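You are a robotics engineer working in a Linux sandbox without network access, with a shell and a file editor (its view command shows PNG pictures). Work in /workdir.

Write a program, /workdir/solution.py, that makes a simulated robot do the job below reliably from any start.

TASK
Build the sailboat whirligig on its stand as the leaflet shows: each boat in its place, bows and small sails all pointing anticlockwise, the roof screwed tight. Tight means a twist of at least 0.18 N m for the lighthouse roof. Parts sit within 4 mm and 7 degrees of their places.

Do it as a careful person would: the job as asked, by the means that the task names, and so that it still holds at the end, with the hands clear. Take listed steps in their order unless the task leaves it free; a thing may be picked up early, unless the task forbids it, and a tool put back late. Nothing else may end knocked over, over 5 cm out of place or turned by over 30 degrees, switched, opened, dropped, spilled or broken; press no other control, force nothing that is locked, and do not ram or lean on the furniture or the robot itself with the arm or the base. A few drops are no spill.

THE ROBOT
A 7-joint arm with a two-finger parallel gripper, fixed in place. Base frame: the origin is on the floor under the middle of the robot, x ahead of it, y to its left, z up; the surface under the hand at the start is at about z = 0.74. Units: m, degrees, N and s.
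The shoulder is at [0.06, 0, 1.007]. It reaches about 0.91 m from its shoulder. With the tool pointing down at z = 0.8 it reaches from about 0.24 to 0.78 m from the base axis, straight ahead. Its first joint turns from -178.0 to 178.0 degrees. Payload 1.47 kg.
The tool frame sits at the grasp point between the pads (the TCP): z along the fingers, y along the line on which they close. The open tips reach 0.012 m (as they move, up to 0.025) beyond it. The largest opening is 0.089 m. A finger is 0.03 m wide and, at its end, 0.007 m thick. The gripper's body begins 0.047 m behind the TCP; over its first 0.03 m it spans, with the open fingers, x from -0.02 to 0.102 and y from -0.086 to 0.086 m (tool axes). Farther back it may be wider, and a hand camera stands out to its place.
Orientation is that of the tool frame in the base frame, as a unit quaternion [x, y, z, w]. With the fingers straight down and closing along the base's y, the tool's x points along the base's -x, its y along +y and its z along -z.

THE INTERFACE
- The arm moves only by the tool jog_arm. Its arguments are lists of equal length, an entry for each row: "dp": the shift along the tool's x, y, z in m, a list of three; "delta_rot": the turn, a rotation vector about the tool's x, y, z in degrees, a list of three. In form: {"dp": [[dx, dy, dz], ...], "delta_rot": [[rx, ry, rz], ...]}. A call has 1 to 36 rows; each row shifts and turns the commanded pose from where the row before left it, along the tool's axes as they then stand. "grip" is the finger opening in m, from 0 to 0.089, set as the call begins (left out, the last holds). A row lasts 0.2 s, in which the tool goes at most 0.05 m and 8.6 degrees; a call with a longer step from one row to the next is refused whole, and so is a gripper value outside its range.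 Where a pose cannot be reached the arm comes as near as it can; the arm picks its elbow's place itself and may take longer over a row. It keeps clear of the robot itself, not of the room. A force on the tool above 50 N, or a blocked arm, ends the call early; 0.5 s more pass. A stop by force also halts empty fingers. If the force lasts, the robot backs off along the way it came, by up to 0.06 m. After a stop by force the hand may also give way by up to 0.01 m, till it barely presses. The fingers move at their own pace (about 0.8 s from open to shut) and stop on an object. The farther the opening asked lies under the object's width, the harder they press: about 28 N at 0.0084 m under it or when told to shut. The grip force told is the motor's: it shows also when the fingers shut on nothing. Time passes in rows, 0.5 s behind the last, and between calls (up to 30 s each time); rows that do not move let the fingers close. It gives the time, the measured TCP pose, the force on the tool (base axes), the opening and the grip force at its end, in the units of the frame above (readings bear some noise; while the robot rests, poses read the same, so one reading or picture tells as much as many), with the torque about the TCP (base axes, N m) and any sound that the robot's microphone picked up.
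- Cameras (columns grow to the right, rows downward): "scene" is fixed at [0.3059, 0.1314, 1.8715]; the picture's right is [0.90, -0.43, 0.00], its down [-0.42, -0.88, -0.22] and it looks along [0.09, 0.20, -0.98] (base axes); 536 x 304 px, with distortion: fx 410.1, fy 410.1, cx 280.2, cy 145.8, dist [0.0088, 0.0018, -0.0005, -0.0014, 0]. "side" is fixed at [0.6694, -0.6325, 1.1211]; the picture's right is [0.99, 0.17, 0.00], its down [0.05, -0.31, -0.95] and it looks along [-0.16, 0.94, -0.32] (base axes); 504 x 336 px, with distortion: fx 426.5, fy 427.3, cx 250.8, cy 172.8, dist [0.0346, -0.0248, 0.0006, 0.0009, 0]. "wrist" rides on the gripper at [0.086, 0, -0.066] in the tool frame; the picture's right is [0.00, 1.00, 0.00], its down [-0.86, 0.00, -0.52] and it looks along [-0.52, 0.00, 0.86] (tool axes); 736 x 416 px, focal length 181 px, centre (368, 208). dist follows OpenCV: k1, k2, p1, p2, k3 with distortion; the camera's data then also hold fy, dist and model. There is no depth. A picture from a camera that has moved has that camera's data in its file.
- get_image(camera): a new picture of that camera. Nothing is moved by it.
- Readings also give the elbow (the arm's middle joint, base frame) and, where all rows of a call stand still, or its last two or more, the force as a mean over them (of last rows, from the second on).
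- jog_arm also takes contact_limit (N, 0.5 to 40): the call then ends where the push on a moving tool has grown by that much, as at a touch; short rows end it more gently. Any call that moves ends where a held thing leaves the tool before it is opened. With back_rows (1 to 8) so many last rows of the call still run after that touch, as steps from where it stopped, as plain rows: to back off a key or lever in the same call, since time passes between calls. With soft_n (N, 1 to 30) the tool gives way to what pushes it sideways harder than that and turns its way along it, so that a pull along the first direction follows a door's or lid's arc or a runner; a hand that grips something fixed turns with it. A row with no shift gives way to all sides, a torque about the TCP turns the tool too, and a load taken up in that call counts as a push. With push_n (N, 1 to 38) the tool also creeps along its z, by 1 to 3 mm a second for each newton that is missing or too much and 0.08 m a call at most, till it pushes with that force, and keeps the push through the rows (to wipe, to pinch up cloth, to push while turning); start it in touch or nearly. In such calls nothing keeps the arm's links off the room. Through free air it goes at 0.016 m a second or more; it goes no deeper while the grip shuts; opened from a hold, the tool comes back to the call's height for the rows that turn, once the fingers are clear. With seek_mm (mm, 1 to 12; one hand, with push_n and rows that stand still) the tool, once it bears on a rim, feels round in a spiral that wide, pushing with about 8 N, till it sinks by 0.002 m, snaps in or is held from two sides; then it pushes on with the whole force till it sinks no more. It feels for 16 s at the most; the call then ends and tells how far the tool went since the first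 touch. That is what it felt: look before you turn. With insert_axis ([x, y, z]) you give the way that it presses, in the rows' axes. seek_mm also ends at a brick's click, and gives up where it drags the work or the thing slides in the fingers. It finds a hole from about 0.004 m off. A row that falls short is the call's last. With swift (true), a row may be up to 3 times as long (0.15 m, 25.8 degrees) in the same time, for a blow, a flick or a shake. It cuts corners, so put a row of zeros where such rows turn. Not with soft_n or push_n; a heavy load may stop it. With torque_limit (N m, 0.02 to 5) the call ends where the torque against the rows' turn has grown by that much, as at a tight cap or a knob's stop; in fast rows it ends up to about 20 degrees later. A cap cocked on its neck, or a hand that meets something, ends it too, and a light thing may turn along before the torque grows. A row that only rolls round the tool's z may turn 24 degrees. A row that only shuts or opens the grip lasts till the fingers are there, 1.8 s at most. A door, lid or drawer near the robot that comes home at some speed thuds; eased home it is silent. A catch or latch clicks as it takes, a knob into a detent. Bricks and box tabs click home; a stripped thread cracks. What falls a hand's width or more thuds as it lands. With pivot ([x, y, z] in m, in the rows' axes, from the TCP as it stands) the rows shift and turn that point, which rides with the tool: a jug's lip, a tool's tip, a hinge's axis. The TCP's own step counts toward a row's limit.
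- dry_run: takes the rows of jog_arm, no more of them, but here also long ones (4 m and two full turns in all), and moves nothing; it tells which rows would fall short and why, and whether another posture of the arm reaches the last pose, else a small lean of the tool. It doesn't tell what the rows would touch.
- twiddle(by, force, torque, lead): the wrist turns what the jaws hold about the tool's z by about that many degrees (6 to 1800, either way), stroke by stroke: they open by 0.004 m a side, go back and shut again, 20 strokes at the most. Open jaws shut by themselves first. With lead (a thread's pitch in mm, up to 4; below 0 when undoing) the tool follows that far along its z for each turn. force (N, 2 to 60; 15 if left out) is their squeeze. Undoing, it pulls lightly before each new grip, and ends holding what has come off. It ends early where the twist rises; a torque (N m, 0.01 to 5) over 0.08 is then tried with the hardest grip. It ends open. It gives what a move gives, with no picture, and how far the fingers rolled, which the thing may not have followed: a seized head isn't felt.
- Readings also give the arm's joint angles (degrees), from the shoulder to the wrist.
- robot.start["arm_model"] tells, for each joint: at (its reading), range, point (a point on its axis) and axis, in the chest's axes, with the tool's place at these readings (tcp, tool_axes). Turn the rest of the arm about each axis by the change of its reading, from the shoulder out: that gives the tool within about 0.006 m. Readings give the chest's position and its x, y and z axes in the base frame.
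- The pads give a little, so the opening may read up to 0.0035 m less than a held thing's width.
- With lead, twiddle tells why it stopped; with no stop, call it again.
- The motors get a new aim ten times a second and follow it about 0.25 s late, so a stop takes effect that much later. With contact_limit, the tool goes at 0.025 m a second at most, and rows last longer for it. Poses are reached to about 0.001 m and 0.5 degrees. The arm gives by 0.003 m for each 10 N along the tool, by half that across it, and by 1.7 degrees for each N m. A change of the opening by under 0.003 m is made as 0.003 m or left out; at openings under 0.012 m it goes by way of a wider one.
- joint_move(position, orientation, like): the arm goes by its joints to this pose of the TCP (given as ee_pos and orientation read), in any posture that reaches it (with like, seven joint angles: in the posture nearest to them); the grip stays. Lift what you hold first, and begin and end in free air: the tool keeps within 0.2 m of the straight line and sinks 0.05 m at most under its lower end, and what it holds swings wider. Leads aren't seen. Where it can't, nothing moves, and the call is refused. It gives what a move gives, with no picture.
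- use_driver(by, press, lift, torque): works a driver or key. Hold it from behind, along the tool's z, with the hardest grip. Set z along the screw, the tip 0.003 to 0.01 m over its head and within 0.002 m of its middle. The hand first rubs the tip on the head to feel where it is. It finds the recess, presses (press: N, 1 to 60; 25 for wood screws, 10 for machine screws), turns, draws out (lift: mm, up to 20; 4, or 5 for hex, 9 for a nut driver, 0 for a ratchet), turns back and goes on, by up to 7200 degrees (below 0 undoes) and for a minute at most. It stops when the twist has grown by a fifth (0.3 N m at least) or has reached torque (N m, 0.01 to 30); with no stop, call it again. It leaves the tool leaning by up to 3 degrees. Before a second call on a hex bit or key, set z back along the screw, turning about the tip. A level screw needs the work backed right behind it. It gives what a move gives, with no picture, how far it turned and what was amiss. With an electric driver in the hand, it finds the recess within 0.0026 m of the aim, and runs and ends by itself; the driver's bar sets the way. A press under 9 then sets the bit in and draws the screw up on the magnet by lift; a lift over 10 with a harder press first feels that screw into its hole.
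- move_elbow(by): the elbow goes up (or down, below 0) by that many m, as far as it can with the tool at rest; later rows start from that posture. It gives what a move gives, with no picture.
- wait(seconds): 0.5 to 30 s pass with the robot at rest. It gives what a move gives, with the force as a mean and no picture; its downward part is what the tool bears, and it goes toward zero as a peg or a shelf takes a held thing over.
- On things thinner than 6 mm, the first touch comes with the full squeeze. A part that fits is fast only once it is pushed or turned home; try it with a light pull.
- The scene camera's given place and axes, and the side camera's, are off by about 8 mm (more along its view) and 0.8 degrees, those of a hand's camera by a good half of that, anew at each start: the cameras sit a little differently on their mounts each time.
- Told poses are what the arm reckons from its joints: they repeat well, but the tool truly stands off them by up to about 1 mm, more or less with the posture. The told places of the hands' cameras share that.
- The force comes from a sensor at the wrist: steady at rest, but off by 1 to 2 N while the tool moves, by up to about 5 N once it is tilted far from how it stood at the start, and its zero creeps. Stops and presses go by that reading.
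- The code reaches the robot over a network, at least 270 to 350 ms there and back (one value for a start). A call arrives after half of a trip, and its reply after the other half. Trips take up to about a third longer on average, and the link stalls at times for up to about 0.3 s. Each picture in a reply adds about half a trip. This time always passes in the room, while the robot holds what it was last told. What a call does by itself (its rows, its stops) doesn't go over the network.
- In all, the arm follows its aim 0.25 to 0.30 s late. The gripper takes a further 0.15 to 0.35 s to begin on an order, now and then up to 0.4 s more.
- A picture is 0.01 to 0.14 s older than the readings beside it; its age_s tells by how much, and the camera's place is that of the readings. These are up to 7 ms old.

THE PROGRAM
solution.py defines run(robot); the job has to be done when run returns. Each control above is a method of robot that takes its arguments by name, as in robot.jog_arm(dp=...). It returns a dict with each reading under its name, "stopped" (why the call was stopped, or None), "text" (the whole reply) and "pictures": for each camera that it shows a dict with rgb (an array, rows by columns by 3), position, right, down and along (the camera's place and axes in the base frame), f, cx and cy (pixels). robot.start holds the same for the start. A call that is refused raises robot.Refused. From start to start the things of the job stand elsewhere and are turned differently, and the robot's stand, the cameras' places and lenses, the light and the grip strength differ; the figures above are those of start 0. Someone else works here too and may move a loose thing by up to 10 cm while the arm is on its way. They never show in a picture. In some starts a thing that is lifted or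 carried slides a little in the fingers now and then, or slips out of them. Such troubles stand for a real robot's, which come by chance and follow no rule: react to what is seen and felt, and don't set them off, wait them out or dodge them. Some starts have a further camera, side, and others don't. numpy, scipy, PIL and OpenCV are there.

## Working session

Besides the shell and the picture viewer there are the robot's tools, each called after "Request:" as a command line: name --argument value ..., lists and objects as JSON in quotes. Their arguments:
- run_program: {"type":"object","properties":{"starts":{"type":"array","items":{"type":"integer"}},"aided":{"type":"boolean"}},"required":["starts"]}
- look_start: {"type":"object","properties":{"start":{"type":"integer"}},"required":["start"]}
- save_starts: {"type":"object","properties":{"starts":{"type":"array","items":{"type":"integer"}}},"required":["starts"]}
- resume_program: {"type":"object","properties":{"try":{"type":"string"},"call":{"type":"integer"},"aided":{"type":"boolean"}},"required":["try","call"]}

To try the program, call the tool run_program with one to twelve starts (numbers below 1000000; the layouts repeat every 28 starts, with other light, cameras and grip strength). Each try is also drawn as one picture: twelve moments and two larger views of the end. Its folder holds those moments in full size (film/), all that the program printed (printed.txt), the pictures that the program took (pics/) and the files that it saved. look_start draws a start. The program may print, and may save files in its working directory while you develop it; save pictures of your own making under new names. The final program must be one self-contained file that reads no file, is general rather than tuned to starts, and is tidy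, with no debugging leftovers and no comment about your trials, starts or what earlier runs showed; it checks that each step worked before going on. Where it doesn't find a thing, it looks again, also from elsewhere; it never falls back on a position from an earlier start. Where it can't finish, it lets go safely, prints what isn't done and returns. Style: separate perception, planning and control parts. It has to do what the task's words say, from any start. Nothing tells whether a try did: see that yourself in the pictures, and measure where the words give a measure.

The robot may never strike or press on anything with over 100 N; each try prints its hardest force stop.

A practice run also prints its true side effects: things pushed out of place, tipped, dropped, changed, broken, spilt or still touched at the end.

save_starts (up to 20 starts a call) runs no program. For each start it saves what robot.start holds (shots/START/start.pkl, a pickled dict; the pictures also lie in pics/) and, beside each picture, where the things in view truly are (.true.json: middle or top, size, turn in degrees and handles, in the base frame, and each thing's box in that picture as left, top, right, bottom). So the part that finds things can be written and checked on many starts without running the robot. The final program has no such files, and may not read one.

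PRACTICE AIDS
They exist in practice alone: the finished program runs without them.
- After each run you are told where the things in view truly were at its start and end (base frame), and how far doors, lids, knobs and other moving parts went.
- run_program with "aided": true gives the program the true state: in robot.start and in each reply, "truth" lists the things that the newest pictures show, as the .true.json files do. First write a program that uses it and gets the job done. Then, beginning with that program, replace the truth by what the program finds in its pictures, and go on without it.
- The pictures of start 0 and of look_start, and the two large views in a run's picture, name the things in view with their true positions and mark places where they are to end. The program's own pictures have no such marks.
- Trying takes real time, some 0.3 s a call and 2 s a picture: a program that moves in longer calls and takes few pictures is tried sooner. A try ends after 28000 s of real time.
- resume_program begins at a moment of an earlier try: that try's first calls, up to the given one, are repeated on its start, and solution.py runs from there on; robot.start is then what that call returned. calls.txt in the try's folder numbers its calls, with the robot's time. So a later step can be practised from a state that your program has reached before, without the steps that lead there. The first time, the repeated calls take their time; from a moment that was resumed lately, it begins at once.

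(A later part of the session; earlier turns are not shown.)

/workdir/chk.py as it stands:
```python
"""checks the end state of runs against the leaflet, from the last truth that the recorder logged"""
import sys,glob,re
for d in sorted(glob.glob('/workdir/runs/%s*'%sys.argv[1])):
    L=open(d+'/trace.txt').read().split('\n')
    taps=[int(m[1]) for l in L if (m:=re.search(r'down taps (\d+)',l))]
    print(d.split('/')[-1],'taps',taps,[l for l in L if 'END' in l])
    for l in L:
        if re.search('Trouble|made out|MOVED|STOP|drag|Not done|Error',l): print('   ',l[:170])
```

Request:
run_program --starts '[1003,1010,84,85,86,87,88,89,90,91]' --aided true

```text
start 1003: the program ran to its end; ended at 1288 s after 506 calls; force stops 0; side effects: none; picture: runs/047_start1003/film.png
truly, at the start (base frame, m): whirligig stand middle [0.511, 0.471, 0.834], turned -149.0 degrees; brass bearing disc middle [0.303, 0.532, 0.744], turned -81.0 degrees; teal cross arm middle [0.229, 0.404, 0.756], turned 111.0 degrees; white cross arm middle [0.107, 0.62, 0.756], turned -130.0 degrees; red boat hull middle [0.371, 0.17, 0.752], turned -85.0 degrees; wooden sail middle [-0.052, 0.596, 0.81], turned -40.0 degrees; blue boat hull middle [0.491, 0.093, 0.752], turned 32.0 degrees; wooden sail middle [-0.006, 0.649, 0.81], turned -40.0 degrees; orange boat hull middle [0.633, 0.137, 0.752], turned 140.0 degrees; wooden sail middle [0.039, 0.702, 0.81], turned -40.0 degrees; green boat hull middle [0.565, 0.279, 0.752], turned -147.0 degrees; wooden sail middle [0.085, 0.756, 0.81], turned -40.0 degrees; white tower piece middle [0.659, 0.365, 0.762], turned 39.0 degrees; black tower piece middle [0.483, 0.208, 0.757], turned -82.0 degrees; gallery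 disc middle [0.582, 0.036, 0.744], turned -173.0 degrees; lantern bead middle [0.507, -0.035, 0.751], turned -56.0 degrees
truly, at the end (base frame, m): whirligig stand middle [0.511, 0.471, 0.834], turned -149.0 degrees; brass bearing disc middle [0.511, 0.471, 0.784], turned -98.0 degrees; teal cross arm middle [0.511, 0.471, 0.804], turned 3.0 degrees; white cross arm middle [0.511, 0.471, 0.804], turned -87.0 degrees; red boat hull middle [0.633, 0.488, 0.813], turned 93.0 degrees; wooden sail middle [0.633, 0.491, 0.875], turned 93.0 degrees; blue boat hull middle [0.495, 0.592, 0.813], turned -175.0 degrees; wooden sail middle [0.39, 0.452, 0.875], turned -87.0 degrees; orange boat hull middle [0.389, 0.455, 0.813], turned -87.0 degrees; wooden sail middle [0.532, 0.35, 0.875], turned 3.0 degrees; green boat hull middle [0.529, 0.35, 0.813], turned 3.0 degrees; wooden sail middle [0.493, 0.591, 0.875], turned -177.0 degrees; white tower piece middle [0.511, 0.471, 0.828], turned 60.0 degrees; black tower piece middle [0.511, 0.472, 0.868], turned -64.0 degrees; gallery disc middle [0.511, 0.471, 0.89], turned -124.0 degrees; lantern bead middle [0.511, 0.472, 0.906], turned -8.0 degrees
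 120  held True [0.  0.1 2.9] [-0.  0. -0.] free [ 0.3 -0.1 -0.2] [0.1 0.2 0. ] 0.90 [38 31  8 69 -5 80 -2]
 358  held True [-0.6  0.1  5. ] [ 0. -0. -0.] free [ 0.6  0.1 -1.1] [-0.1  1.5 -0. ] 0.88 [ 33  18  24 112  -9  52 -30]

start 1010: the program ran to its end; ended at 1279 s after 433 calls; force stops 0; side effects: none; picture: runs/047_start1010/film.png
truly, at the start (base frame, m): whirligig stand middle [0.594, -0.017, 0.834], turned 18.0 degrees; brass bearing disc middle [0.514, -0.618, 0.744], turned 89.0 degrees; teal cross arm middle [0.52, 0.098, 0.756], turned 0.0 degrees; white cross arm middle [0.529, 0.151, 0.756], turned 0.0 degrees; red boat hull middle [0.386, -0.256, 0.752], turned 91.0 degrees; wooden sail middle [0.424, 0.272, 0.81], turned -78.0 degrees; blue boat hull middle [0.409, -0.598, 0.752], turned 49.0 degrees; wooden sail middle [0.493, 0.286, 0.81], turned -78.0 degrees; orange boat hull middle [0.449, -0.46, 0.752], turned -158.0 degrees; wooden sail middle [0.561, 0.301, 0.81], turned -78.0 degrees; green boat hull middle [0.592, -0.326, 0.752], turned 122.0 degrees; wooden sail middle [0.629, 0.316, 0.81], turned -78.0 degrees; white tower piece middle [0.609, -0.483, 0.762], turned -53.0 degrees; black tower piece middle [0.759, -0.304, 0.757], turned 56.0 degrees; gallery disc middle [0.54, -0.165, 0.744], turned -169.0 degrees; lantern bead middle [0.318, -0.359, 0.751], turned 27.0 degrees
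truly, at the end (base frame, m): whirligig stand middle [0.594, -0.017, 0.834], turned 18.0 degrees; brass bearing disc middle [0.594, -0.017, 0.784], turned 128.0 degrees; teal cross arm middle [0.594, -0.017, 0.804], turned 23.0 degrees; white cross arm middle [0.593, -0.017, 0.804], turned -67.0 degrees; red boat hull middle [0.701, 0.041, 0.813], turned 114.0 degrees; wooden sail middle [0.533, 0.091, 0.875], turned -158.0 degrees; blue boat hull middle [0.535, 0.091, 0.813], turned -158.0 degrees; wooden sail middle [0.699, 0.043, 0.875], turned 112.0 degrees; orange boat hull middle [0.487, -0.076, 0.813], turned -67.0 degrees; wooden sail middle [0.488, -0.079, 0.875], turned -66.0 degrees; green boat hull middle [0.652, -0.125, 0.813], turned 22.0 degrees; wooden sail middle [0.655, -0.125, 0.875], turned 22.0 degrees; white tower piece middle [0.593, -0.017, 0.828], turned -20.0 degrees; black tower piece middle [0.594, -0.017, 0.868], turned 155.0 degrees; gallery disc middle [0.594, -0.017, 0.89], turned -160.0 degrees; lantern bead middle [0.593, -0.017, 0.906], turned 80.0 degrees
  41 MOVED brass bearing disc [ 0.514 -0.618  0.744] [ 0.477 -0.691  0.744] 89.0 91.0 0

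start 84: the program ran to its end; ended at 1615 s after 583 calls; force stops 0; side effects: none; picture: runs/047_start84/film.png
truly, at the start (base frame, m): whirligig stand middle [0.353, 0.349, 0.834], turned 103.0 degrees; brass bearing disc middle [0.769, 0.212, 0.744], turned 129.0 degrees; teal cross arm middle [0.339, 0.521, 0.756], turned -134.0 degrees; white cross arm middle [0.261, 0.567, 0.756], turned 45.0 degrees; red boat hull middle [0.709, -0.058, 0.752], turned 119.0 degrees; wooden sail middle [0.108, 0.525, 0.81], turned -31.0 degrees; blue boat hull middle [0.629, 0.05, 0.752], turned -75.0 degrees; wooden sail middle [0.144, 0.585, 0.81], turned -31.0 degrees; orange boat hull middle [0.474, 0.256, 0.752], turned -135.0 degrees; wooden sail middle [0.18, 0.645, 0.81], turned -31.0 degrees; green boat hull middle [0.456, 0.134, 0.752], turned 34.0 degrees; wooden sail middle [0.217, 0.705, 0.81], turned -31.0 degrees; white tower piece middle [0.566, 0.195, 0.762], turned -94.0 degrees; black tower piece middle [0.857, 0.093, 0.757], turned 14.0 degrees; gallery disc middle [0.537, 0.107, 0.744], turned -138.0 degrees; lantern bead middle [0.673, 0.164, 0.751], turned 123.0 degrees
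truly, at the end (base frame, m): whirligig stand middle [0.353, 0.349, 0.834], turned 103.0 degrees; brass bearing disc middle [0.353, 0.349, 0.784], turned 159.0 degrees; teal cross arm middle [0.353, 0.349, 0.804], turned -155.0 degrees; white cross arm middle [0.353, 0.349, 0.804], turned 115.0 degrees; red boat hull middle [0.459, 0.412, 0.813], turned 115.0 degrees; wooden sail middle [0.25, 0.285, 0.875], turned -65.0 degrees; blue boat hull middle [0.291, 0.455, 0.813], turned -155.0 degrees; wooden sail middle [0.416, 0.245, 0.875], turned 25.0 degrees; orange boat hull middle [0.248, 0.287, 0.813], turned -64.0 degrees; wooden sail middle [0.458, 0.414, 0.875], turned 115.0 degrees; green boat hull middle [0.414, 0.243, 0.813], turned 25.0 degrees; wooden sail middle [0.288, 0.454, 0.875], turned -155.0 degrees; white tower piece middle [0.354, 0.349, 0.828], turned -41.0 degrees; black tower piece middle [0.353, 0.349, 0.868], turned 54.0 degrees; gallery disc middle [0.353, 0.349, 0.89], turned -98.0 degrees; lantern bead middle [0.354, 0.349, 0.906], turned 159.0 degrees
 127 STOP jog_arm stopped in row 6: the held thing left the tool; the commanded pose is now the measured one
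 127 Trouble: stopped in row 6: the held thing left the tool; the commanded pose is now the measured one.
 200  held True [-0.1 -0.   2.5] [-0.  0.  0.] free [-0.3  0.   0.3] [ 0.   0.1 -0. ] 0.94 [ 53   1  -8 114   0  65 -70]
 217 STOP jog_arm stopped in row 4: the held thing left the tool; the commanded pose is now the measured one
 217 Trouble: stopped in row 4: the held thing left the tool; the commanded pose is now the measured one.
 331  held True [-1.6 -0.1  0. ] [0. 0. 0.] free [-0.2  0.  -0.7] [-0.   1.1 -0. ] 0.95 [ 33 -10  20 124   4  65  -4]
 499  gauge 4.6

start 85: the program ran to its end; ended at 1289 s after 448 calls; force stops 0; side effects: none; picture: runs/047_start85/film.png
truly, at the start (base frame, m): whirligig stand middle [0.544, -0.059, 0.834], turned 86.0 degrees; brass bearing disc middle [0.504, -0.231, 0.744], turned -25.0 degrees; teal cross arm middle [0.55, 0.095, 0.756], turned -176.0 degrees; white cross arm middle [0.469, 0.224, 0.756], turned 165.0 degrees; red boat hull middle [0.362, -0.232, 0.752], turned -11.0 degrees; wooden sail middle [0.394, 0.341, 0.81], turned -79.0 degrees; blue boat hull middle [0.404, -0.337, 0.752], turned 91.0 degrees; wooden sail middle [0.463, 0.355, 0.81], turned -79.0 degrees; orange boat hull middle [0.38, 0.02, 0.752], turned 10.0 degrees; wooden sail middle [0.531, 0.369, 0.81], turned -79.0 degrees; green boat hull middle [0.621, -0.504, 0.752], turned -151.0 degrees; wooden sail middle [0.6, 0.383, 0.81], turned -79.0 degrees; white tower piece middle [0.713, -0.349, 0.762], turned -132.0 degrees; black tower piece middle [0.586, -0.372, 0.757], turned -81.0 degrees; gallery disc middle [0.624, -0.235, 0.744], turned 140.0 degrees; lantern bead middle [0.405, -0.503, 0.751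], turned -43.0 degrees
truly, at the end (base frame, m): whirligig stand middle [0.544, -0.059, 0.834], turned 86.0 degrees; brass bearing disc middle [0.545, -0.059, 0.784], turned 3.0 degrees; teal cross arm middle [0.544, -0.058, 0.804], turned 126.0 degrees; white cross arm middle [0.544, -0.059, 0.804], turned -142.0 degrees; red boat hull middle [0.626, -0.149, 0.813], turned 37.0 degrees; wooden sail middle [0.632, 0.028, 0.875], turned 127.0 degrees; blue boat hull middle [0.633, 0.025, 0.813], turned 127.0 degrees; wooden sail middle [0.46, 0.031, 0.875], turned -145.0 degrees; orange boat hull middle [0.462, 0.033, 0.813], turned -144.0 degrees; wooden sail middle [0.627, -0.147, 0.875], turned 36.0 degrees; green boat hull middle [0.455, -0.142, 0.813], turned -52.0 degrees; wooden sail middle [0.457, -0.144, 0.875], turned -53.0 degrees; white tower piece middle [0.544, -0.059, 0.828], turned -110.0 degrees; black tower piece middle [0.544, -0.059, 0.868], turned -61.0 degrees; gallery disc middle [0.544, -0.058, 0.89], turned 176.0 degrees; lantern bead middle [0.544, -0.059, 0.906], turned 7.0 degrees

start 86: the program ran to its end; ended at 1473 s after 510 calls; force stops 0; side effects: none; picture: runs/047_start86/film.png
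truly, at the start (base frame, m): whirligig stand middle [0.594, -0.017, 0.834], turned 18.0 degrees; brass bearing disc middle [0.514, -0.618, 0.744], turned 89.0 degrees; teal cross arm middle [0.52, 0.098, 0.756], turned 0.0 degrees; white cross arm middle [0.529, 0.151, 0.756], turned 0.0 degrees; red boat hull middle [0.386, -0.256, 0.752], turned 91.0 degrees; wooden sail middle [0.424, 0.272, 0.81], turned -78.0 degrees; blue boat hull middle [0.409, -0.598, 0.752], turned 49.0 degrees; wooden sail middle [0.493, 0.286, 0.81], turned -78.0 degrees; orange boat hull middle [0.449, -0.46, 0.752], turned -158.0 degrees; wooden sail middle [0.561, 0.301, 0.81], turned -78.0 degrees; green boat hull middle [0.592, -0.326, 0.752], turned 122.0 degrees; wooden sail middle [0.629, 0.316, 0.81], turned -78.0 degrees; white tower piece middle [0.609, -0.483, 0.762], turned -53.0 degrees; black tower piece middle [0.759, -0.304, 0.757], turned 56.0 degrees; gallery disc middle [0.54, -0.165, 0.744], turned -169.0 degrees; lantern bead middle [0.318, -0.359, 0.751], turned 27.0 degrees
truly, at the end (base frame, m): whirligig stand middle [0.594, -0.017, 0.834], turned 18.0 degrees; brass bearing disc middle [0.594, -0.017, 0.784], turned 121.0 degrees; teal cross arm middle [0.593, -0.017, 0.804], turned -46.0 degrees; white cross arm middle [0.593, -0.017, 0.804], turned 46.0 degrees; red boat hull middle [0.687, -0.096, 0.813], turned 44.0 degrees; wooden sail middle [0.497, 0.062, 0.875], turned -135.0 degrees; blue boat hull middle [0.67, 0.078, 0.813], turned 136.0 degrees; wooden sail middle [0.668, 0.08, 0.875], turned 135.0 degrees; orange boat hull middle [0.499, 0.063, 0.813], turned -136.0 degrees; wooden sail middle [0.517, -0.115, 0.875], turned -44.0 degrees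; green boat hull middle [0.516, -0.113, 0.813], turned -44.0 degrees; wooden sail middle [0.689, -0.095, 0.875], turned 44.0 degrees; white tower piece middle [0.594, -0.016, 0.828], turned -18.0 degrees; black tower piece middle [0.594, -0.016, 0.868], turned 146.0 degrees; gallery disc middle [0.594, -0.017, 0.89], turned -140.0 degrees; lantern bead middle [0.594, -0.016, 0.906], turned 86.0 degrees
  90 MOVED orange boat hull [ 0.449 -0.46   0.752] [ 0.41  -0.538  0.752] -158.0 -163.0 0
 336 Trouble: the orange hull isn't where it was.

start 87: the program ran to its end; ended at 1189 s after 445 calls; force stops 0; side effects: none; picture: runs/047_start87/film.png
truly, at the start (base frame, m): whirligig stand middle [0.556, 0.018, 0.834], turned -37.0 degrees; brass bearing disc middle [0.328, -0.031, 0.744], turned 64.0 degrees; teal cross arm middle [0.463, 0.157, 0.756], turned 4.0 degrees; white cross arm middle [0.47, 0.225, 0.756], turned 0.0 degrees; red boat hull middle [0.368, -0.4, 0.752], turned -132.0 degrees; wooden sail middle [0.317, 0.322, 0.81], turned -95.0 degrees; blue boat hull middle [0.471, -0.519, 0.752], turned -162.0 degrees; wooden sail middle [0.387, 0.316, 0.81], turned -95.0 degrees; orange boat hull middle [0.446, -0.297, 0.752], turned 177.0 degrees; wooden sail middle [0.456, 0.311, 0.81], turned -95.0 degrees; green boat hull middle [0.608, -0.136, 0.752], turned -18.0 degrees; wooden sail middle [0.526, 0.305, 0.81], turned -95.0 degrees; white tower piece middle [0.629, -0.28, 0.762], turned -144.0 degrees; black tower piece middle [0.708, -0.523, 0.757], turned 114.0 degrees; gallery disc middle [0.349, -0.224, 0.744], turned -161.0 degrees; lantern bead middle [0.607, -0.422, 0.751], turned -106.0 degrees
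truly, at the end (base frame, m): whirligig stand middle [0.556, 0.018, 0.834], turned -37.0 degrees; brass bearing disc middle [0.556, 0.017, 0.784], turned 62.0 degrees; teal cross arm middle [0.556, 0.018, 0.804], turned -18.0 degrees; white cross arm middle [0.556, 0.018, 0.804], turned 72.0 degrees; red boat hull middle [0.676, -0.009, 0.813], turned 72.0 degrees; wooden sail middle [0.677, -0.007, 0.875], turned 72.0 degrees; blue boat hull middle [0.583, 0.137, 0.813], turned 162.0 degrees; wooden sail middle [0.581, 0.137, 0.875], turned 161.0 degrees; orange boat hull middle [0.436, 0.045, 0.813], turned -108.0 degrees; wooden sail middle [0.435, 0.042, 0.875], turned -108.0 degrees; green boat hull middle [0.528, -0.101, 0.813], turned -19.0 degrees; wooden sail middle [0.531, -0.102, 0.875], turned -18.0 degrees; white tower piece middle [0.556, 0.018, 0.828], turned -120.0 degrees; black tower piece middle [0.556, 0.018, 0.868], turned -173.0 degrees; gallery disc middle [0.556, 0.018, 0.89], turned -120.0 degrees; lantern bead middle [0.556, 0.018, 0.906], turned -65.0 degrees
  75 MOVED teal cross arm [0.463 0.157 0.756] [0.562 0.155 0.756] 4.0 4.0 0

start 88: the program ran to its end; ended at 1970 s after 661 calls; force stops 0; side effects: none; picture: runs/047_start88/film.png
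truly, at the start (base frame, m): whirligig stand middle [0.366, 0.091, 0.834], turned 45.0 degrees; brass bearing disc middle [0.528, 0.01, 0.744], turned -68.0 degrees; teal cross arm middle [0.47, 0.21, 0.756], turned 0.0 degrees; white cross arm middle [0.623, 0.262, 0.756], turned 3.0 degrees; red boat hull middle [0.454, -0.356, 0.752], turned -94.0 degrees; wooden sail middle [0.419, 0.449, 0.81], turned -113.0 degrees; blue boat hull middle [0.418, -0.508, 0.752], turned -37.0 degrees; wooden sail middle [0.483, 0.421, 0.81], turned -113.0 degrees; orange boat hull middle [0.368, -0.215, 0.752], turned 69.0 degrees; wooden sail middle [0.547, 0.394, 0.81], turned -113.0 degrees; green boat hull middle [0.618, -0.506, 0.752], turned 114.0 degrees; wooden sail middle [0.611, 0.366, 0.81], turned -113.0 degrees; white tower piece middle [0.583, -0.168, 0.762], turned -67.0 degrees; black tower piece middle [0.463, -0.248, 0.757], turned -156.0 degrees; gallery disc middle [0.68, -0.233, 0.744], turned 18.0 degrees; lantern bead middle [0.385, -0.318, 0.751], turned 123.0 degrees
truly, at the end (base frame, m): whirligig stand middle [0.366, 0.091, 0.834], turned 45.0 degrees; brass bearing disc middle [0.366, 0.09, 0.784], turned -59.0 degrees; teal cross arm middle [0.366, 0.091, 0.804], turned 48.0 degrees; white cross arm middle [0.366, 0.091, 0.804], turned -43.0 degrees; red boat hull middle [0.44, 0.189, 0.813], turned 138.0 degrees; wooden sail middle [0.294, -0.008, 0.875], turned -42.0 degrees; blue boat hull middle [0.269, 0.165, 0.813], turned -133.0 degrees; wooden sail middle [0.466, 0.019, 0.875], turned 47.0 degrees; orange boat hull middle [0.292, -0.006, 0.813], turned -42.0 degrees; wooden sail middle [0.438, 0.19, 0.875], turned 138.0 degrees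; green boat hull middle [0.464, 0.017, 0.813], turned 47.0 degrees; wooden sail middle [0.268, 0.163, 0.875], turned -133.0 degrees; white tower piece middle [0.366, 0.091, 0.828], turned -38.0 degrees; black tower piece middle [0.366, 0.091, 0.868], turned -108.0 degrees; gallery disc middle [0.366, 0.091, 0.89], turned 51.0 degrees; lantern bead middle [0.366, 0.091, 0.906], turned -174.0 degrees
  43 STOP jog_arm stopped in row 5: the held thing left the tool; the commanded pose is now the measured one
  43 Trouble: stopped in row 5: the held thing left the tool; the commanded pose is now the measured one.
 144  held True [0.4 0.  1.6] [-0.7 -1.8  0. ] free [-0.  0.  0.] [-0.1  0.   0. ] 0.96 [  9 -36   2 145  10  77  51]
 312  held True [ 0.7 -0.4  3.1] [0.2 1.5 0. ] free [ 0.1 -0.  -0.1] [0.1 0.  0. ] 0.86 [ 31 -32  15 159   8  62  -9]
 381 Trouble: the sail can't be fitted the way it is held.
 482  gauge 2.2
 502 STOP jog_arm stopped in row 5: the held thing left the tool; the commanded pose is now the measured one
 502 Trouble: stopped in row 5: the held thing left the tool; the commanded pose is now the measured one.

start 89: the program ran to its end; ended at 1878 s after 602 calls; force stops 0; side effects: none; picture: runs/047_start89/film.png
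truly, at the start (base frame, m): whirligig stand middle [0.382, 0.386, 0.834], turned 161.0 degrees; brass bearing disc middle [0.748, 0.289, 0.744], turned -34.0 degrees; teal cross arm middle [0.403, 0.66, 0.756], turned 128.0 degrees; white cross arm middle [0.279, 0.521, 0.756], turned -155.0 degrees; red boat hull middle [0.372, 0.209, 0.752], turned 123.0 degrees; wooden sail middle [0.047, 0.484, 0.81], turned -34.0 degrees; blue boat hull middle [0.459, 0.031, 0.752], turned -26.0 degrees; wooden sail middle [0.087, 0.541, 0.81], turned -34.0 degrees; orange boat hull middle [0.6, 0.137, 0.752], turned 111.0 degrees; wooden sail middle [0.126, 0.599, 0.81], turned -34.0 degrees; green boat hull middle [0.655, 0.217, 0.752], turned -26.0 degrees; wooden sail middle [0.166, 0.657, 0.81], turned -34.0 degrees; white tower piece middle [0.539, 0.487, 0.762], turned -81.0 degrees; black tower piece middle [0.628, 0.421, 0.757], turned 119.0 degrees; gallery disc middle [0.602, 0.005, 0.744], turned 55.0 degrees; lantern bead middle [0.444, 0.271, 0.751], turned -166.0 degrees
truly, at the end (base frame, m): whirligig stand middle [0.382, 0.386, 0.834], turned 161.0 degrees; brass bearing disc middle [0.383, 0.386, 0.784], turned -17.0 degrees; teal cross arm middle [0.383, 0.386, 0.804], turned -109.0 degrees; white cross arm middle [0.383, 0.386, 0.804], turned 162.0 degrees; red boat hull middle [0.412, 0.505, 0.813], turned 162.0 degrees; wooden sail middle [0.503, 0.361, 0.875], turned 73.0 degrees; blue boat hull middle [0.262, 0.412, 0.813], turned -108.0 degrees; wooden sail middle [0.262, 0.41, 0.875], turned -108.0 degrees; orange boat hull middle [0.353, 0.266, 0.813], turned -19.0 degrees; wooden sail middle [0.356, 0.266, 0.875], turned -19.0 degrees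; green boat hull middle [0.502, 0.359, 0.813], turned 73.0 degrees; wooden sail middle [0.409, 0.505, 0.875], turned 162.0 degrees; white tower piece middle [0.383, 0.387, 0.828], turned 114.0 degrees; black tower piece middle [0.383, 0.386, 0.868], turned 116.0 degrees; gallery disc middle [0.382, 0.386, 0.89], turned 97.0 degrees; lantern bead middle [0.383, 0.387, 0.906], turned -138.0 degrees
  67 STOP jog_arm stopped in row 6: the held thing left the tool; the commanded pose is now the measured one
  67 Trouble: stopped in row 6: the held thing left the tool; the commanded pose is now the measured one.
 179 STOP jog_arm stopped in row 6: the held thing left the tool; the commanded pose is now the measured one
 179 Trouble: stopped in row 6: the held thing left the tool; the commanded pose is now the measured one.
 266 STOP jog_arm stopped in row 7: the held thing left the tool; the commanded pose is now the measured one
 266 Trouble: stopped in row 7: the held thing left the tool; the commanded pose is now the measured one.
 516  gauge 4.5

start 90: the program ran to its end; ended at 1156 s after 409 calls; force stops 0; side effects: none; picture: runs/047_start90/film.png
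truly, at the start (base frame, m): whirligig stand middle [0.486, 0.012, 0.834], turned -167.0 degrees; brass bearing disc middle [0.328, -0.352, 0.744], turned -137.0 degrees; teal cross arm middle [0.509, 0.132, 0.756], turned 177.0 degrees; white cross arm middle [0.544, 0.228, 0.756], turned -7.0 degrees; red boat hull middle [0.37, -0.162, 0.752], turned 112.0 degrees; wooden sail middle [0.475, 0.335, 0.81], turned -62.0 degrees; blue boat hull middle [0.455, -0.378, 0.752], turned 4.0 degrees; wooden sail middle [0.537, 0.367, 0.81], turned -62.0 degrees; orange boat hull middle [0.592, -0.38, 0.752], turned 40.0 degrees; wooden sail middle [0.599, 0.4, 0.81], turned -62.0 degrees; green boat hull middle [0.563, -0.552, 0.752], turned 140.0 degrees; wooden sail middle [0.661, 0.433, 0.81], turned -62.0 degrees; white tower piece middle [0.497, -0.13, 0.762], turned 44.0 degrees; black tower piece middle [0.469, -0.442, 0.757], turned -81.0 degrees; gallery disc middle [0.475, -0.258, 0.744], turned -109.0 degrees; lantern bead middle [0.661, -0.29, 0.751], turned -92.0 degrees
truly, at the end (base frame, m): whirligig stand middle [0.486, 0.012, 0.834], turned -167.0 degrees; brass bearing disc middle [0.486, 0.013, 0.784], turned -81.0 degrees; teal cross arm middle [0.486, 0.012, 0.804], turned -154.0 degrees; white cross arm middle [0.486, 0.012, 0.804], turned -64.0 degrees; red boat hull middle [0.59, 0.076, 0.813], turned 116.0 degrees; wooden sail middle [0.589, 0.078, 0.875], turned 116.0 degrees; blue boat hull middle [0.422, 0.117, 0.813], turned -154.0 degrees; wooden sail middle [0.553, -0.092, 0.875], turned 26.0 degrees; orange boat hull middle [0.381, -0.053, 0.813], turned -64.0 degrees; wooden sail middle [0.382, -0.055, 0.875], turned -64.0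 degrees; green boat hull middle [0.55, -0.093, 0.813], turned 25.0 degrees; wooden sail middle [0.42, 0.116, 0.875], turned -154.0 degrees; white tower piece middle [0.485, 0.012, 0.828], turned 30.0 degrees; black tower piece middle [0.486, 0.012, 0.868], turned -39.0 degrees; gallery disc middle [0.486, 0.012, 0.89], turned -83.0 degrees; lantern bead middle [0.486, 0.012, 0.906], turned -66.0 degrees

start 91: the program ran to its end; ended at 1276 s after 436 calls; force stops 0; side effects: none; picture: runs/047_start91/film.png
truly, at the start (base frame, m): whirligig stand middle [0.408, 0.275, 0.834], turned -139.0 degrees; brass bearing disc middle [0.482, 0.467, 0.744], turned 18.0 degrees; teal cross arm middle [0.319, 0.522, 0.756], turned 60.0 degrees; white cross arm middle [0.067, 0.459, 0.756], turned -50.0 degrees; red boat hull middle [0.702, 0.043, 0.752], turned -100.0 degrees; wooden sail middle [0.15, 0.541, 0.81], turned -33.0 degrees; blue boat hull middle [0.849, -0.056, 0.752], turned -64.0 degrees; wooden sail middle [0.188, 0.6, 0.81], turned -33.0 degrees; orange boat hull middle [0.304, 0.184, 0.752], turned -37.0 degrees; wooden sail middle [0.226, 0.659, 0.81], turned -33.0 degrees; green boat hull middle [0.562, 0.339, 0.752], turned 0.0 degrees; wooden sail middle [0.265, 0.717, 0.81], turned -33.0 degrees; white tower piece middle [0.763, 0.176, 0.762], turned 102.0 degrees; black tower piece middle [0.529, 0.166, 0.757], turned 49.0 degrees; gallery disc middle [0.558, 0.033, 0.744], turned -157.0 degrees; lantern bead middle [0.575, 0.223, 0.751], turned -135.0 degrees
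truly, at the end (base frame, m): whirligig stand middle [0.408, 0.275, 0.834], turned -139.0 degrees; brass bearing disc middle [0.408, 0.276, 0.784], turned 16.0 degrees; teal cross arm middle [0.408, 0.276, 0.804], turned -3.0 degrees; white cross arm middle [0.408, 0.276, 0.804], turned -92.0 degrees; red boat hull middle [0.531, 0.281, 0.813], turned 87.0 degrees; wooden sail middle [0.286, 0.27, 0.875], turned -93.0 degrees; blue boat hull middle [0.401, 0.399, 0.813], turned 177.0 degrees; wooden sail middle [0.42, 0.154, 0.875], turned -2.0 degrees; orange boat hull middle [0.286, 0.272, 0.813], turned -93.0 degrees; wooden sail middle [0.532, 0.284, 0.875], turned 87.0 degrees; green boat hull middle [0.417, 0.154, 0.813], turned -2.0 degrees; wooden sail middle [0.398, 0.399, 0.875], turned 177.0 degrees; white tower piece middle [0.408, 0.276, 0.828], turned 124.0 degrees; black tower piece middle [0.408, 0.276, 0.868], turned 75.0 degrees; gallery disc middle [0.408, 0.276, 0.89], turned -115.0 degrees; lantern bead middle [0.408, 0.276, 0.906], turned -93.0 degrees
```

```bash
cd /workdir; export OMP_NUM_THREADS=1 OPENBLAS_NUM_THREADS=1; python3 chk.py 047 | cut -c1-200; for f in fk4t fk4s fk4u; do echo $f $(grep -c " OK " $f.out) of $(wc -l < $f.out); grep -v " OK " $f.out | cut -c1-260 | head -12; done; grep -c . fk3.out; grep "TROUBLE\|EXC\|unreach\|sight\|seat\|held\|mounted\|review\|DRAG" fk3.out | cut -c1-250 | head
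```

```text
047_start1003 taps [6, 4, 1, 11, 6, 8, 5, 4, 1, 15, 4, 2, 1, 11, 1, 1] [' 506 1288.2 END cpu 134 real 1291']
047_start1010 taps [1, 1, 8, 3, 1, 1, 1, 1, 1, 1, 1, 1, 1, 3, 1, 2] [' 433 1279.1 END cpu 189 real 1328']
      41  157.1 MOVED brass bearing disc [ 0.514 -0.618  0.744] [ 0.477 -0.691  0.744] 89.0 91.0 0
047_start84 taps [6, 1, 1, 1, 1, 1, 18, 2, 1, 1, 1, 2, 1, 1, 1, 1] [' 583 1614.6 END cpu 212 real 1473']
     127  334.2 STOP jog_arm stopped in row 6: the held thing left the tool; the commanded pose is now the measured one
     127  334.2 Trouble: stopped in row 6: the held thing left the tool; the commanded pose is now the measured one.
     167  445.2 made out orange hull lead [0.465 0.245 0.745] 0.55 ('', array([0.475, 0.257, 0.752]), 0) true ([0.474, 0.256, 0.752], 0)
     178  490.4 made out orange hull lead [0.51  0.285 0.745] 0.59 ('', array([0.475, 0.257, 0.752]), 0) true ([0.474, 0.256, 0.752], 0)
     189  536.7 made out white arm lead [0.265 0.569 0.756] 0.69 ('', array([0.265, 0.568, 0.756]), 0) true ([0.265, 0.567, 0.756], 0)
     217  625.2 STOP jog_arm stopped in row 4: the held thing left the tool; the commanded pose is now the measured one
     217  625.2 Trouble: stopped in row 4: the held thing left the tool; the commanded pose is now the measured one.
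     253  726.0 made out white tower piece lead [0.572 0.199 0.762] 0.69 ('', array([0.572, 0.199, 0.762]), 0) true ([0.572, 0.199, 0.762], 0)
047_start85 taps [1, 1, 1, 5, 2, 6, 9, 2, 2, 4, 1, 2, 1, 1, 1, 1] [' 448 1288.5 END cpu 206 real 1383']
047_start86 taps [1, 1, 1, 4, 2, 1, 2, 1, 1, 1, 1, 1, 1, 1, 2, 1] [' 510 1473.2 END cpu 241 real 1450']
      90  242.1 MOVED orange boat hull [ 0.449 -0.46   0.752] [ 0.41  -0.538  0.752] -158.0 -163.0 0
     336  959.1 Trouble: the orange hull isn't where it was.
     376 1060.9 made out orange hull lead [ 0.41  -0.539  0.752] 0.83 ('', array([ 0.411, -0.538,  0.752]), 0) true ([0.41, -0.538, 0.752], 0)
047_start87 taps [4, 5, 2, 1, 17, 1, 1, 1, 1, 1, 1, 1, 2, 1, 1, 1] [' 445 1189.3 END cpu 133 real 1168']
      75  220.7 MOVED teal cross arm [0.463 0.157 0.756] [0.562 0.155 0.756] 4.0 4.0 0
047_start88 taps [1, 10, 2, 1, 2, 6, 4, 1, 1, 4, 7, 1, 2, 1, 1, 2, 1, 1] [' 660 1969.5 END cpu 326 real 1753']
      43  152.9 STOP jog_arm stopped in row 5: the held thing left the tool; the commanded pose is now the measured one
      43  152.9 Trouble: stopped in row 5: the held thing left the tool; the commanded pose is now the measured one.
      80  255.0 made out brass disc lead [0.526 0.01  0.744] 0.77 ('', array([0.527, 0.01 , 0.744]), 0) true ([0.528, 0.01, 0.744], 0)
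     381 1080.8 Trouble: the sail can't be fitted the way it is held.
     502 1387.3 STOP jog_arm stopped in row 5: the held thing left the tool; the commanded pose is now the measured one
     502 1387.3 Trouble: stopped in row 5: the held thing left the tool; the commanded pose is now the measured one.
     539 1509.9 made out sail lead [0.585 0.615 0.83 ] 0.00 None true ([0.582, 0.487, 0.77], 111)
     548 1560.3 made out sail lead [0.585 0.475 0.795] 0.63 ('', array([0.582, 0.487, 0.771]), 111) true ([0.582, 0.487, 0.77], 111)
     557 1613.3 made out sail lead [0.582 0.487 0.771] 0.63 ('', array([0.582, 0.487, 0.771]), 111) true ([0.582, 0.487, 0.77], 111)
     579 1695.5 made out sail lead [0.545 0.281 0.788] 0.87 ('', array([0.536, 0.287, 0.743]), 90) true ([0.536, 0.287, 0.742], 90)
     603 1783.7 made out sail lead [0.604 0.356 0.763] 0.82 ('', array([0.603, 0.357, 0.763]), 90) true ([0.603, 0.358, 0.762], 90)
047_start89 taps [3, 1, 2, 2, 1, 1, 1, 2, 1, 4, 2, 1, 2, 1, 2, 1] [' 602 1877.7 END cpu 326 real 1690']
      67  211.5 STOP jog_arm stopped in row 6: the held thing left the tool; the commanded pose is now the measured one
      67  211.5 Trouble: stopped in row 6: the held thing left the tool; the commanded pose is now the measured one.
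     103  318.5 made out red hull lead [0.383 0.209 0.752] 0.91 ('', array([0.382, 0.21 , 0.752]), 0) true ([0.381, 0.21, 0.752], 0)
     179  521.0 STOP jog_arm stopped in row 6: the held thing left the tool; the commanded pose is now the measured one
     179  521.0 Trouble: stopped in row 6: the held thing left the tool; the commanded pose is now the measured one.
     218  637.7 made out white tower piece lead [0.528 0.561 0.762] 0.85 ('', array([0.528, 0.56 , 0.764]), 94) true ([0.527, 0.56, 0.764], 95)
     227  686.9 made out white tower piece lead [0.528 0.56  0.764] 0.85 ('', array([0.528, 0.56 , 0.764]), 94) true ([0.527, 0.56, 0.764], 95)
     257  783.3 made out white tower piece lead [0.568 0.236 0.773] 0.86 ('', array([0.559, 0.231, 0.762]), 0) true ([0.558, 0.232, 0.762], 0)
     266  820.2 STOP jog_arm stopped in row 7: the held thing left the tool; the commanded pose is now the measured one
     266  820.2 Trouble: stopped in row 7: the held thing left the tool; the commanded pose is now the measured one.
     302  927.4 made out white tower piece lead [0.561 0.201 0.762] 0.86 ('', array([0.56 , 0.2  , 0.762]), 0) true ([0.559, 0.201, 0.762], 0)
047_start90 taps [1, 1, 1, 1, 1, 2, 1, 1, 1, 1, 2, 1, 5, 1, 1, 1] [' 409 1156.1 END cpu 119 real 1106']
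047_start91 taps [1, 1, 5, 3, 2, 1, 1, 4, 1, 1, 1, 1, 9, 1, 1, 2] [' 435 1275.8 END cpu 191 real 1328']
fk4t 80 of 81
8/0 FAIL there is no clear way for the hand white arm u0.2 r0.53 stand 0.18 t180 ['reloc white arm', 'down t70', 'reloc white arm', 'unreach r0.77 z0.77'] T4
fk4s 77 of 78
2/2 FAIL the sail can't be got at where it lies sail u0.7 r0.58 stand 0.10 t90 ['reloc sail'] T12
fk4u of
54grep: fk4u.out: No such file or directory
bash: fk4u.out: No such file or directory
grep: fk4u.out: No such file or directory
```

```bash
cd /workdir; awk '$1>=330 && $1<=400' runs/047_start86/trace.txt | grep -v "move_elbow\|mounted sail" | cut -c1-170 | head -12; echo; awk '$1>=368 && $1<=470' runs/047_start88/trace.txt | grep -v "move_elbow\|mounted" | cut -c1-190 | head -32
```

```text
 332  945.1  sight stand True [ 0.1 -0.4  0. ] [ 0.   0.  -0.1] 0.72 0.43
 332  945.1  mounted blue hull -0.1 yaw -45.6
 336  959.1  sight orange hull False [0. 0. 0.] [0. 0. 0.] 0.03 0.00
 336  959.1 Trouble: the orange hull isn't where it was.
 337  961.5   . wait None [-62  36  16  91 -12  55 -63] 0.054 [0.4631, -0.4585, 0.8322]
 341  971.9   . joint_move None [-49 -10  -1 101   0  89   0] 0.054 [0.3302, -0.3218, 1.1299]
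 365 1022.7  mounted red hull 0.1 yaw -45.1
 365 1022.7  mounted blue hull -0.4 yaw -45.1
 376 1060.9 made out orange hull lead [ 0.41  -0.539  0.752] 0.83 ('', array([ 0.411, -0.538,  0.752]), 0) true ([0.41, -0.538, 0.752], 0)
 379 1083.5  sight orange hull True [0.3 0.1 0. ] [ 0.  0. -0.] 0.86 0.91
 382 1089.1  sight orange hull True [-0.   0.1  0. ] [ 0.   0.  -0.1] 0.88 0.88
 384 1091.8  seize orange hull True off [ 1.  -0.3 -0.2] [ 0.1  0.4 -0.3] bias [-0.5  0.3  0.3] [ 0.1 -0.6 -0. ] w 0.036 tilt 0 [-68  49  16  80 -15  54 -64]

 368 1049.6  down taps 1 [-0.1] F [0.7, -0.4, 0.7]
 368 1049.6  let go [ 0.4 -0.5 -0.1] [-0.1  0.2  0. ] F [0.7, -0.4, 0.7]
 372 1055.1  sight stand True [-0.3 -0.4  0. ] [ 0.   0.  -0.1] 0.66 0.47
 375 1068.9  sight rack True [0.8 0.1 0. ] [0.  0.  0.1] 0.95 0.89
 375 1068.9  closely sail [0.1 0.2 0. ] [0.  0.  0.4] 0.91
 375 1068.9  sight sail True [ 0.7 -0.   0. ] [0.  0.  0.1] 0.91 0.32
 378 1075.1  sight rack True [-0.1  0.5  0. ] [ 0.  0. -0.] 0.93 0.80
 378 1075.1  closely sail [-0.2 -0.4  0. ] [ 0.  0. -0.] 0.88
 378 1075.1  sight sail True [-0.1  0.6  0. ] [ 0.  0. -0.] 0.85 0.30
 380 1078.3  seize sail True off [ 1.2 -0.2  0.5] [0.2 0.4 0.1] bias [ 0.4 -0.4 -0.6] [0.2 0.5 0. ] w 0.0047 tilt 10 [ 35  21  16 114  -5  36 -13]
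 381 1080.8 Trouble: the sail can't be fitted the way it is held.
 382 1082.6   . wait None [ 34  15  18 111  -3  45 -14] 0.0047 [0.413, 0.4373, 0.9087]
 386 1090.9   . joint_move None [ 49 -10   1 101   0  89   0] 0.0047 [0.3304, 0.3218, 1.1303]
 388 1094.9    true held wooden sail [ 0.8 -0.5 -0.2] 0
 388 1094.9  sight rack True [-0.1 -0.4  0. ] [ 0.  0. -0.] 0.94 0.92
 388 1094.9  closely rack [-0.3  0.2  0. ] [0. 0. 0.] 0.96
 390 1104.2  gauge -0.2
 391 1105.8  held True [-0.2 -0.4  0. ] [0. 0. 0.] free [-0.2 -0.1  0.2] [ 0.  -0.1 -0. ] 0.94 [ 50  14   0 111   4  46 -20]
 395 1114.2  down taps 2 [12.2  0.2] F [1.3, -0.4, 0.5]
 395 1114.2  let go [-1.4  0.2  0.2] [0.1 0.1 0.1] F [1.3, -0.4, 0.5]
 398 1120.2   . wait None [ 49  14   1 110   4  47 -19] 0.0148 [0.4126, 0.4381, 0.9205]
 402 1127.9   . joint_move None [ 47 -10   3 101   0  89   0] 0.0148 [0.3299, 0.3217, 1.1299]
 431 1209.7  sight rack True [1.1 0.1 0. ] [0.  0.  0.1] 0.95 0.88
 431 1209.7  closely sail [-0.4 -0.2  0. ] [-0.  -0.   0.4] 0.88
 431 1209.7  sight sail True [ 1.  -0.2  0. ] [-0.   0.   0.1] 0.80 0.28
 434 1215.9  sight rack True [-0.4  1.   0. ] [ 0.   0.  -0.1] 0.86 0.77
 434 1215.9  closely sail [-0.4 -0.7 -0. ] [0.  0.  0.1] 0.88
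 434 1215.9  sight sail True [-0.3  1.2  0. ] [ 0.  -0.  -0.1] 0.83 0.25
 436 1219.1  seize sail True off [ 0.6 -0.   0. ] [-0.2 -0.2  0.2] bias [-1.6 -0.1 -0.9] [-0.1 -1.3  0. ] w 0.0047 tilt 10 [ 34  21  18 115  -5  36 -13]
 439 1231.0    true held wooden sail [-1.   0.3 -0.2] 0
 439 1231.0  sight stand True [-0.3  1.1  0. ] [0.  0.  0.1] 0.78 0.66
 439 1231.0  closely orange hull [0.2 0.4 0. ] [-0.   0.   0.2] 0.93
```

```bash
cd /workdir && ls && ps aux | grep -E "fk3|fk4" | head -5; grep -cE "TROUBLE|EXC|FAIL" fk4u.out fk3.out; tail -5 fk4u.out | cut -c1-200; tail -5 fk3.out | cut -c1-200
```

```text
build.py
c9.npy
c9b.npy
cal0.py
cases.pkl
chk.py
cols.py
cs.py
det.py
dv.py
ed.py
exp
fk.py
fk2.py
fk3.out
fk3.py
fk4.py
fk4s.out
fk4t.out
fuse.py
hb.py
hd.py
hs.py
lay.py
leaf.py
lf.py
lg.py
lib0.py
lib1.py
ly.py
m1.py
m2.py
m3.py
mk_cases.py
mkscenes.py
mkstate.py
mo.py
mo2.py
mo3.py
mont.py
p.out
p1.py
p2.py
pics
pk.py
pr.sh
q.py
q2.py
q3.py
rec.py
rf.py
roofs.py
runs
sc.py
scenes.pkl
shots
show.py
sl.py
solution.py
solution_v6.txt
src
src_v1
src_v2
src_v3
src_v4
src_v5
src_v6
src_v7
start0
sv.py
t1.py
t2.py
t3.py
taps.py
tb.py
top.py
tr.py
trace.txt
v
wa.py
agent    30318  0.0  0.1   5260  4176 ?        S    00:25   0:00 sh -c python3 fk4.py tumble 3 > fk4t.out; python3 fk4.py sail 3 > fk4s.out; python3 fk4.py up 2 > fk4u.out; python3 fk3.py 1 3 5 7 > fk3.out
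agent    30717  0.0  0.0   4320  2680 ?        S    00:59   0:00 grep -E fk3|fk4
fk3.out:0
23/1 r0.56 y-20 ['reloc black tower piece', 'reloc green hull'] T15
24/1 r0.35 y35 ['reloc red hull', 'reloc orange hull', 'reloc lantern bead', 'reloc green hull'] T15
25/1 r0.52 y25 ['reloc red hull'] T13
26/1 r0.56 y20 ['reloc white tower piece'] T14
27/1 r0.58 y30 ['reloc white tower piece', 'reloc black tower piece'] T16grep: fk4u.out: No such file or directory
tail: cannot open 'fk4u.out' for reading: No such file or directory
```

```bash
cd /workdir && cat fk4.py | head -120; wc -l fk4s.out; tail -12 fk4s.out | cut -c1-250
```

```text
# rehearsal of the recovery of dropped parts (planning only)
from fk3 import *
def built(b,upto):
    S=b.scene;st=S.the(STAND);st.pose=upright(*st.pose[:3,3],b.planner.cross_heading())
    for j in LEAFLET_JOINTS[:upto]:
        body=S.spare_sails()[0] if j.kind is SAIL else S.the(j.kind)
        body.joint=None;body.pose=S.seat(j);body.joint=j;body.checked=True
    b.roof_tight=True
def fall(kind,pose):
    rests=[np.eye(4),turn('x',180),turn('x',90),turn('x',-90)] if kind.symmetry else [np.eye(4),turn('x',180),turn('y',90),turn('y',-90)]
    if kind is SAIL: rests=[turn('x',90),turn('x',-90),np.eye(4)]
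    if not kind.symmetry: pose=min(twins(kind,pose,1),key=lambda t:abs(t[2,1])+1e-3*(t[0,0]<0))
    c=apply(pose,kind.shape.middle)
    p=max((turn('z',y)@r for r in rests for y in range(0,360,3)),key=lambda p:np.trace(p[:3,:3].T@pose[:3,:3]))
    return shift(*(c-apply(p,kind.shape.middle))[:2],TABLE_Z-kind.shape.bottom(p))@p
def go(a):
    k,seed,what=a;t0=time.time();b=builder(k,0);rng=np.random.default_rng(seed+1000*k);S=b.scene
    n=12+rng.integers(4) if what=='sail' else int(rng.choice([1,2,3,4,6,8,9,10,11]));built(b,n);j=LEAFLET_JOINTS[n]
    body=S.spare_sails()[0] if j.kind is SAIL else S.the(j.kind);src=body.middle;dst=S.seat(j)[:3,3];body.joint=None;pts=b.planner.obstacles(body)
    for _ in range(300):
        u=rng.choice([0,0,0,0.3*rng.random(),rng.random()]);c=src*(1-u)+dst*u+rng.normal(0,0.05,3)
        r=turn('x',rng.choice([90,-90])) if what=='sail' else turn('x',rng.choice([90,-90,180])) if what=='tumble' else np.eye(4)
        p=turn('z',rng.uniform(0,360))@r;body.pose=fall(body.kind,shift(*c)@p@shift(*-body.shape.middle))
        if body.shape.distance(body.pose,pts)>0.001 and inland(S.table,c)>0.05: break
    P0=body.pose;info='%s u%.1f r%.2f stand %.2f t%.0f'%(body.kind.name,u,radius(body.middle),gap(shift(*body.middle),S.the(STAND).pose),tilt_of(P0))
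    sd=b.set_down;last=[]
    def set_down(): last[:]=[S.held];sd();b.notes.append('down t%.0f'%tilt_of(last[0].pose))
    b.set_down=set_down
    def examine(body):
        kind=body.kind;S.forget(body);nb=Body(kind,fall(kind,body.pose))
        if kind is SAIL and abs(body.middle[2]-0.7625)<0.002: nb.pose=body.pose;b.notes.append('PERCH')
        if kind in(LANTERN,) and tilt_of(nb.pose)>170: nb.pose=fall(kind,nb.pose@turn('x',180))
        S.bodies.append(nb);return nb
    b.examine=examine;ok='OK'
    try: b.mount_sails() if what=='sail' else b.mount(j,body)
    except Trouble as e: ok='FAIL '+str(e)
    except Exception as e: import traceback;ok='EXC '+repr(e)
    return '%d/%d %s %s %s T%.0f'%(k,seed,ok,info,b.notes,time.time()-t0)
if __name__=='__main__':
    what=sys.argv[1];A=[(k,s,what) for s in range(int(sys.argv[2])) for k in sorted(SC)]
    with Pool(1) as p:
        for o in p.imap(go,A): print(o,flush=True)
80 fk4s.out
14/2 OK sail u0.6 r0.46 stand 0.12 t90 ['reloc sail', 'DRAG', 'reloc sail', 'down t90', 'PERCH', 'reloc sail'] T10
15/2 OK sail u0.0 r0.69 stand 0.55 t90 ['reloc sail', 'down t90', 'PERCH', 'reloc sail'] T9
16/2 OK sail u0.0 r0.47 stand 0.29 t90 ['reloc sail', 'down t90', 'PERCH'] T5
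17/2 OK sail u0.4 r0.49 stand 0.25 t90 ['reloc sail', 'down t90', 'PERCH', 'reloc sail'] T15
18/2 OK sail u0.2 r0.53 stand 0.31 t90 ['reloc sail', 'down t90', 'PERCH', 'reloc sail'] T11
19/2 OK sail u0.4 r0.49 stand 0.18 t90 ['reloc sail', 'down t90', 'PERCH', 'reloc sail'] T6
21/2 OK sail u0.8 r0.71 stand 0.21 t90 ['reloc sail', 'down t90', 'PERCH'] T16
22/2 OK sail u0.1 r0.66 stand 0.20 t90 ['reloc sail', 'DRAG', 'reloc sail', 'down t90', 'PERCH'] T16
23/2 OK sail u0.0 r0.79 stand 0.61 t90 ['reloc sail', 'DRAG', 'reloc sail', 'down t90', 'PERCH', 'reloc sail'] T17
24/2 OK sail u0.1 r0.32 stand 0.23 t90 ['reloc sail', 'down t90', 'PERCH', 'reloc sail'] T16
25/2 FAIL the sail can't be got at where it lies sail u0.0 r0.77 stand 0.48 t90 ['reloc sail', 'DRAG', 'reloc sail'] T17
26/2 OK sail u0.3 r0.57 stand 0.25 t90 ['reloc sail', 'down t90', 'PERCH', 'reloc sail'] T11
```

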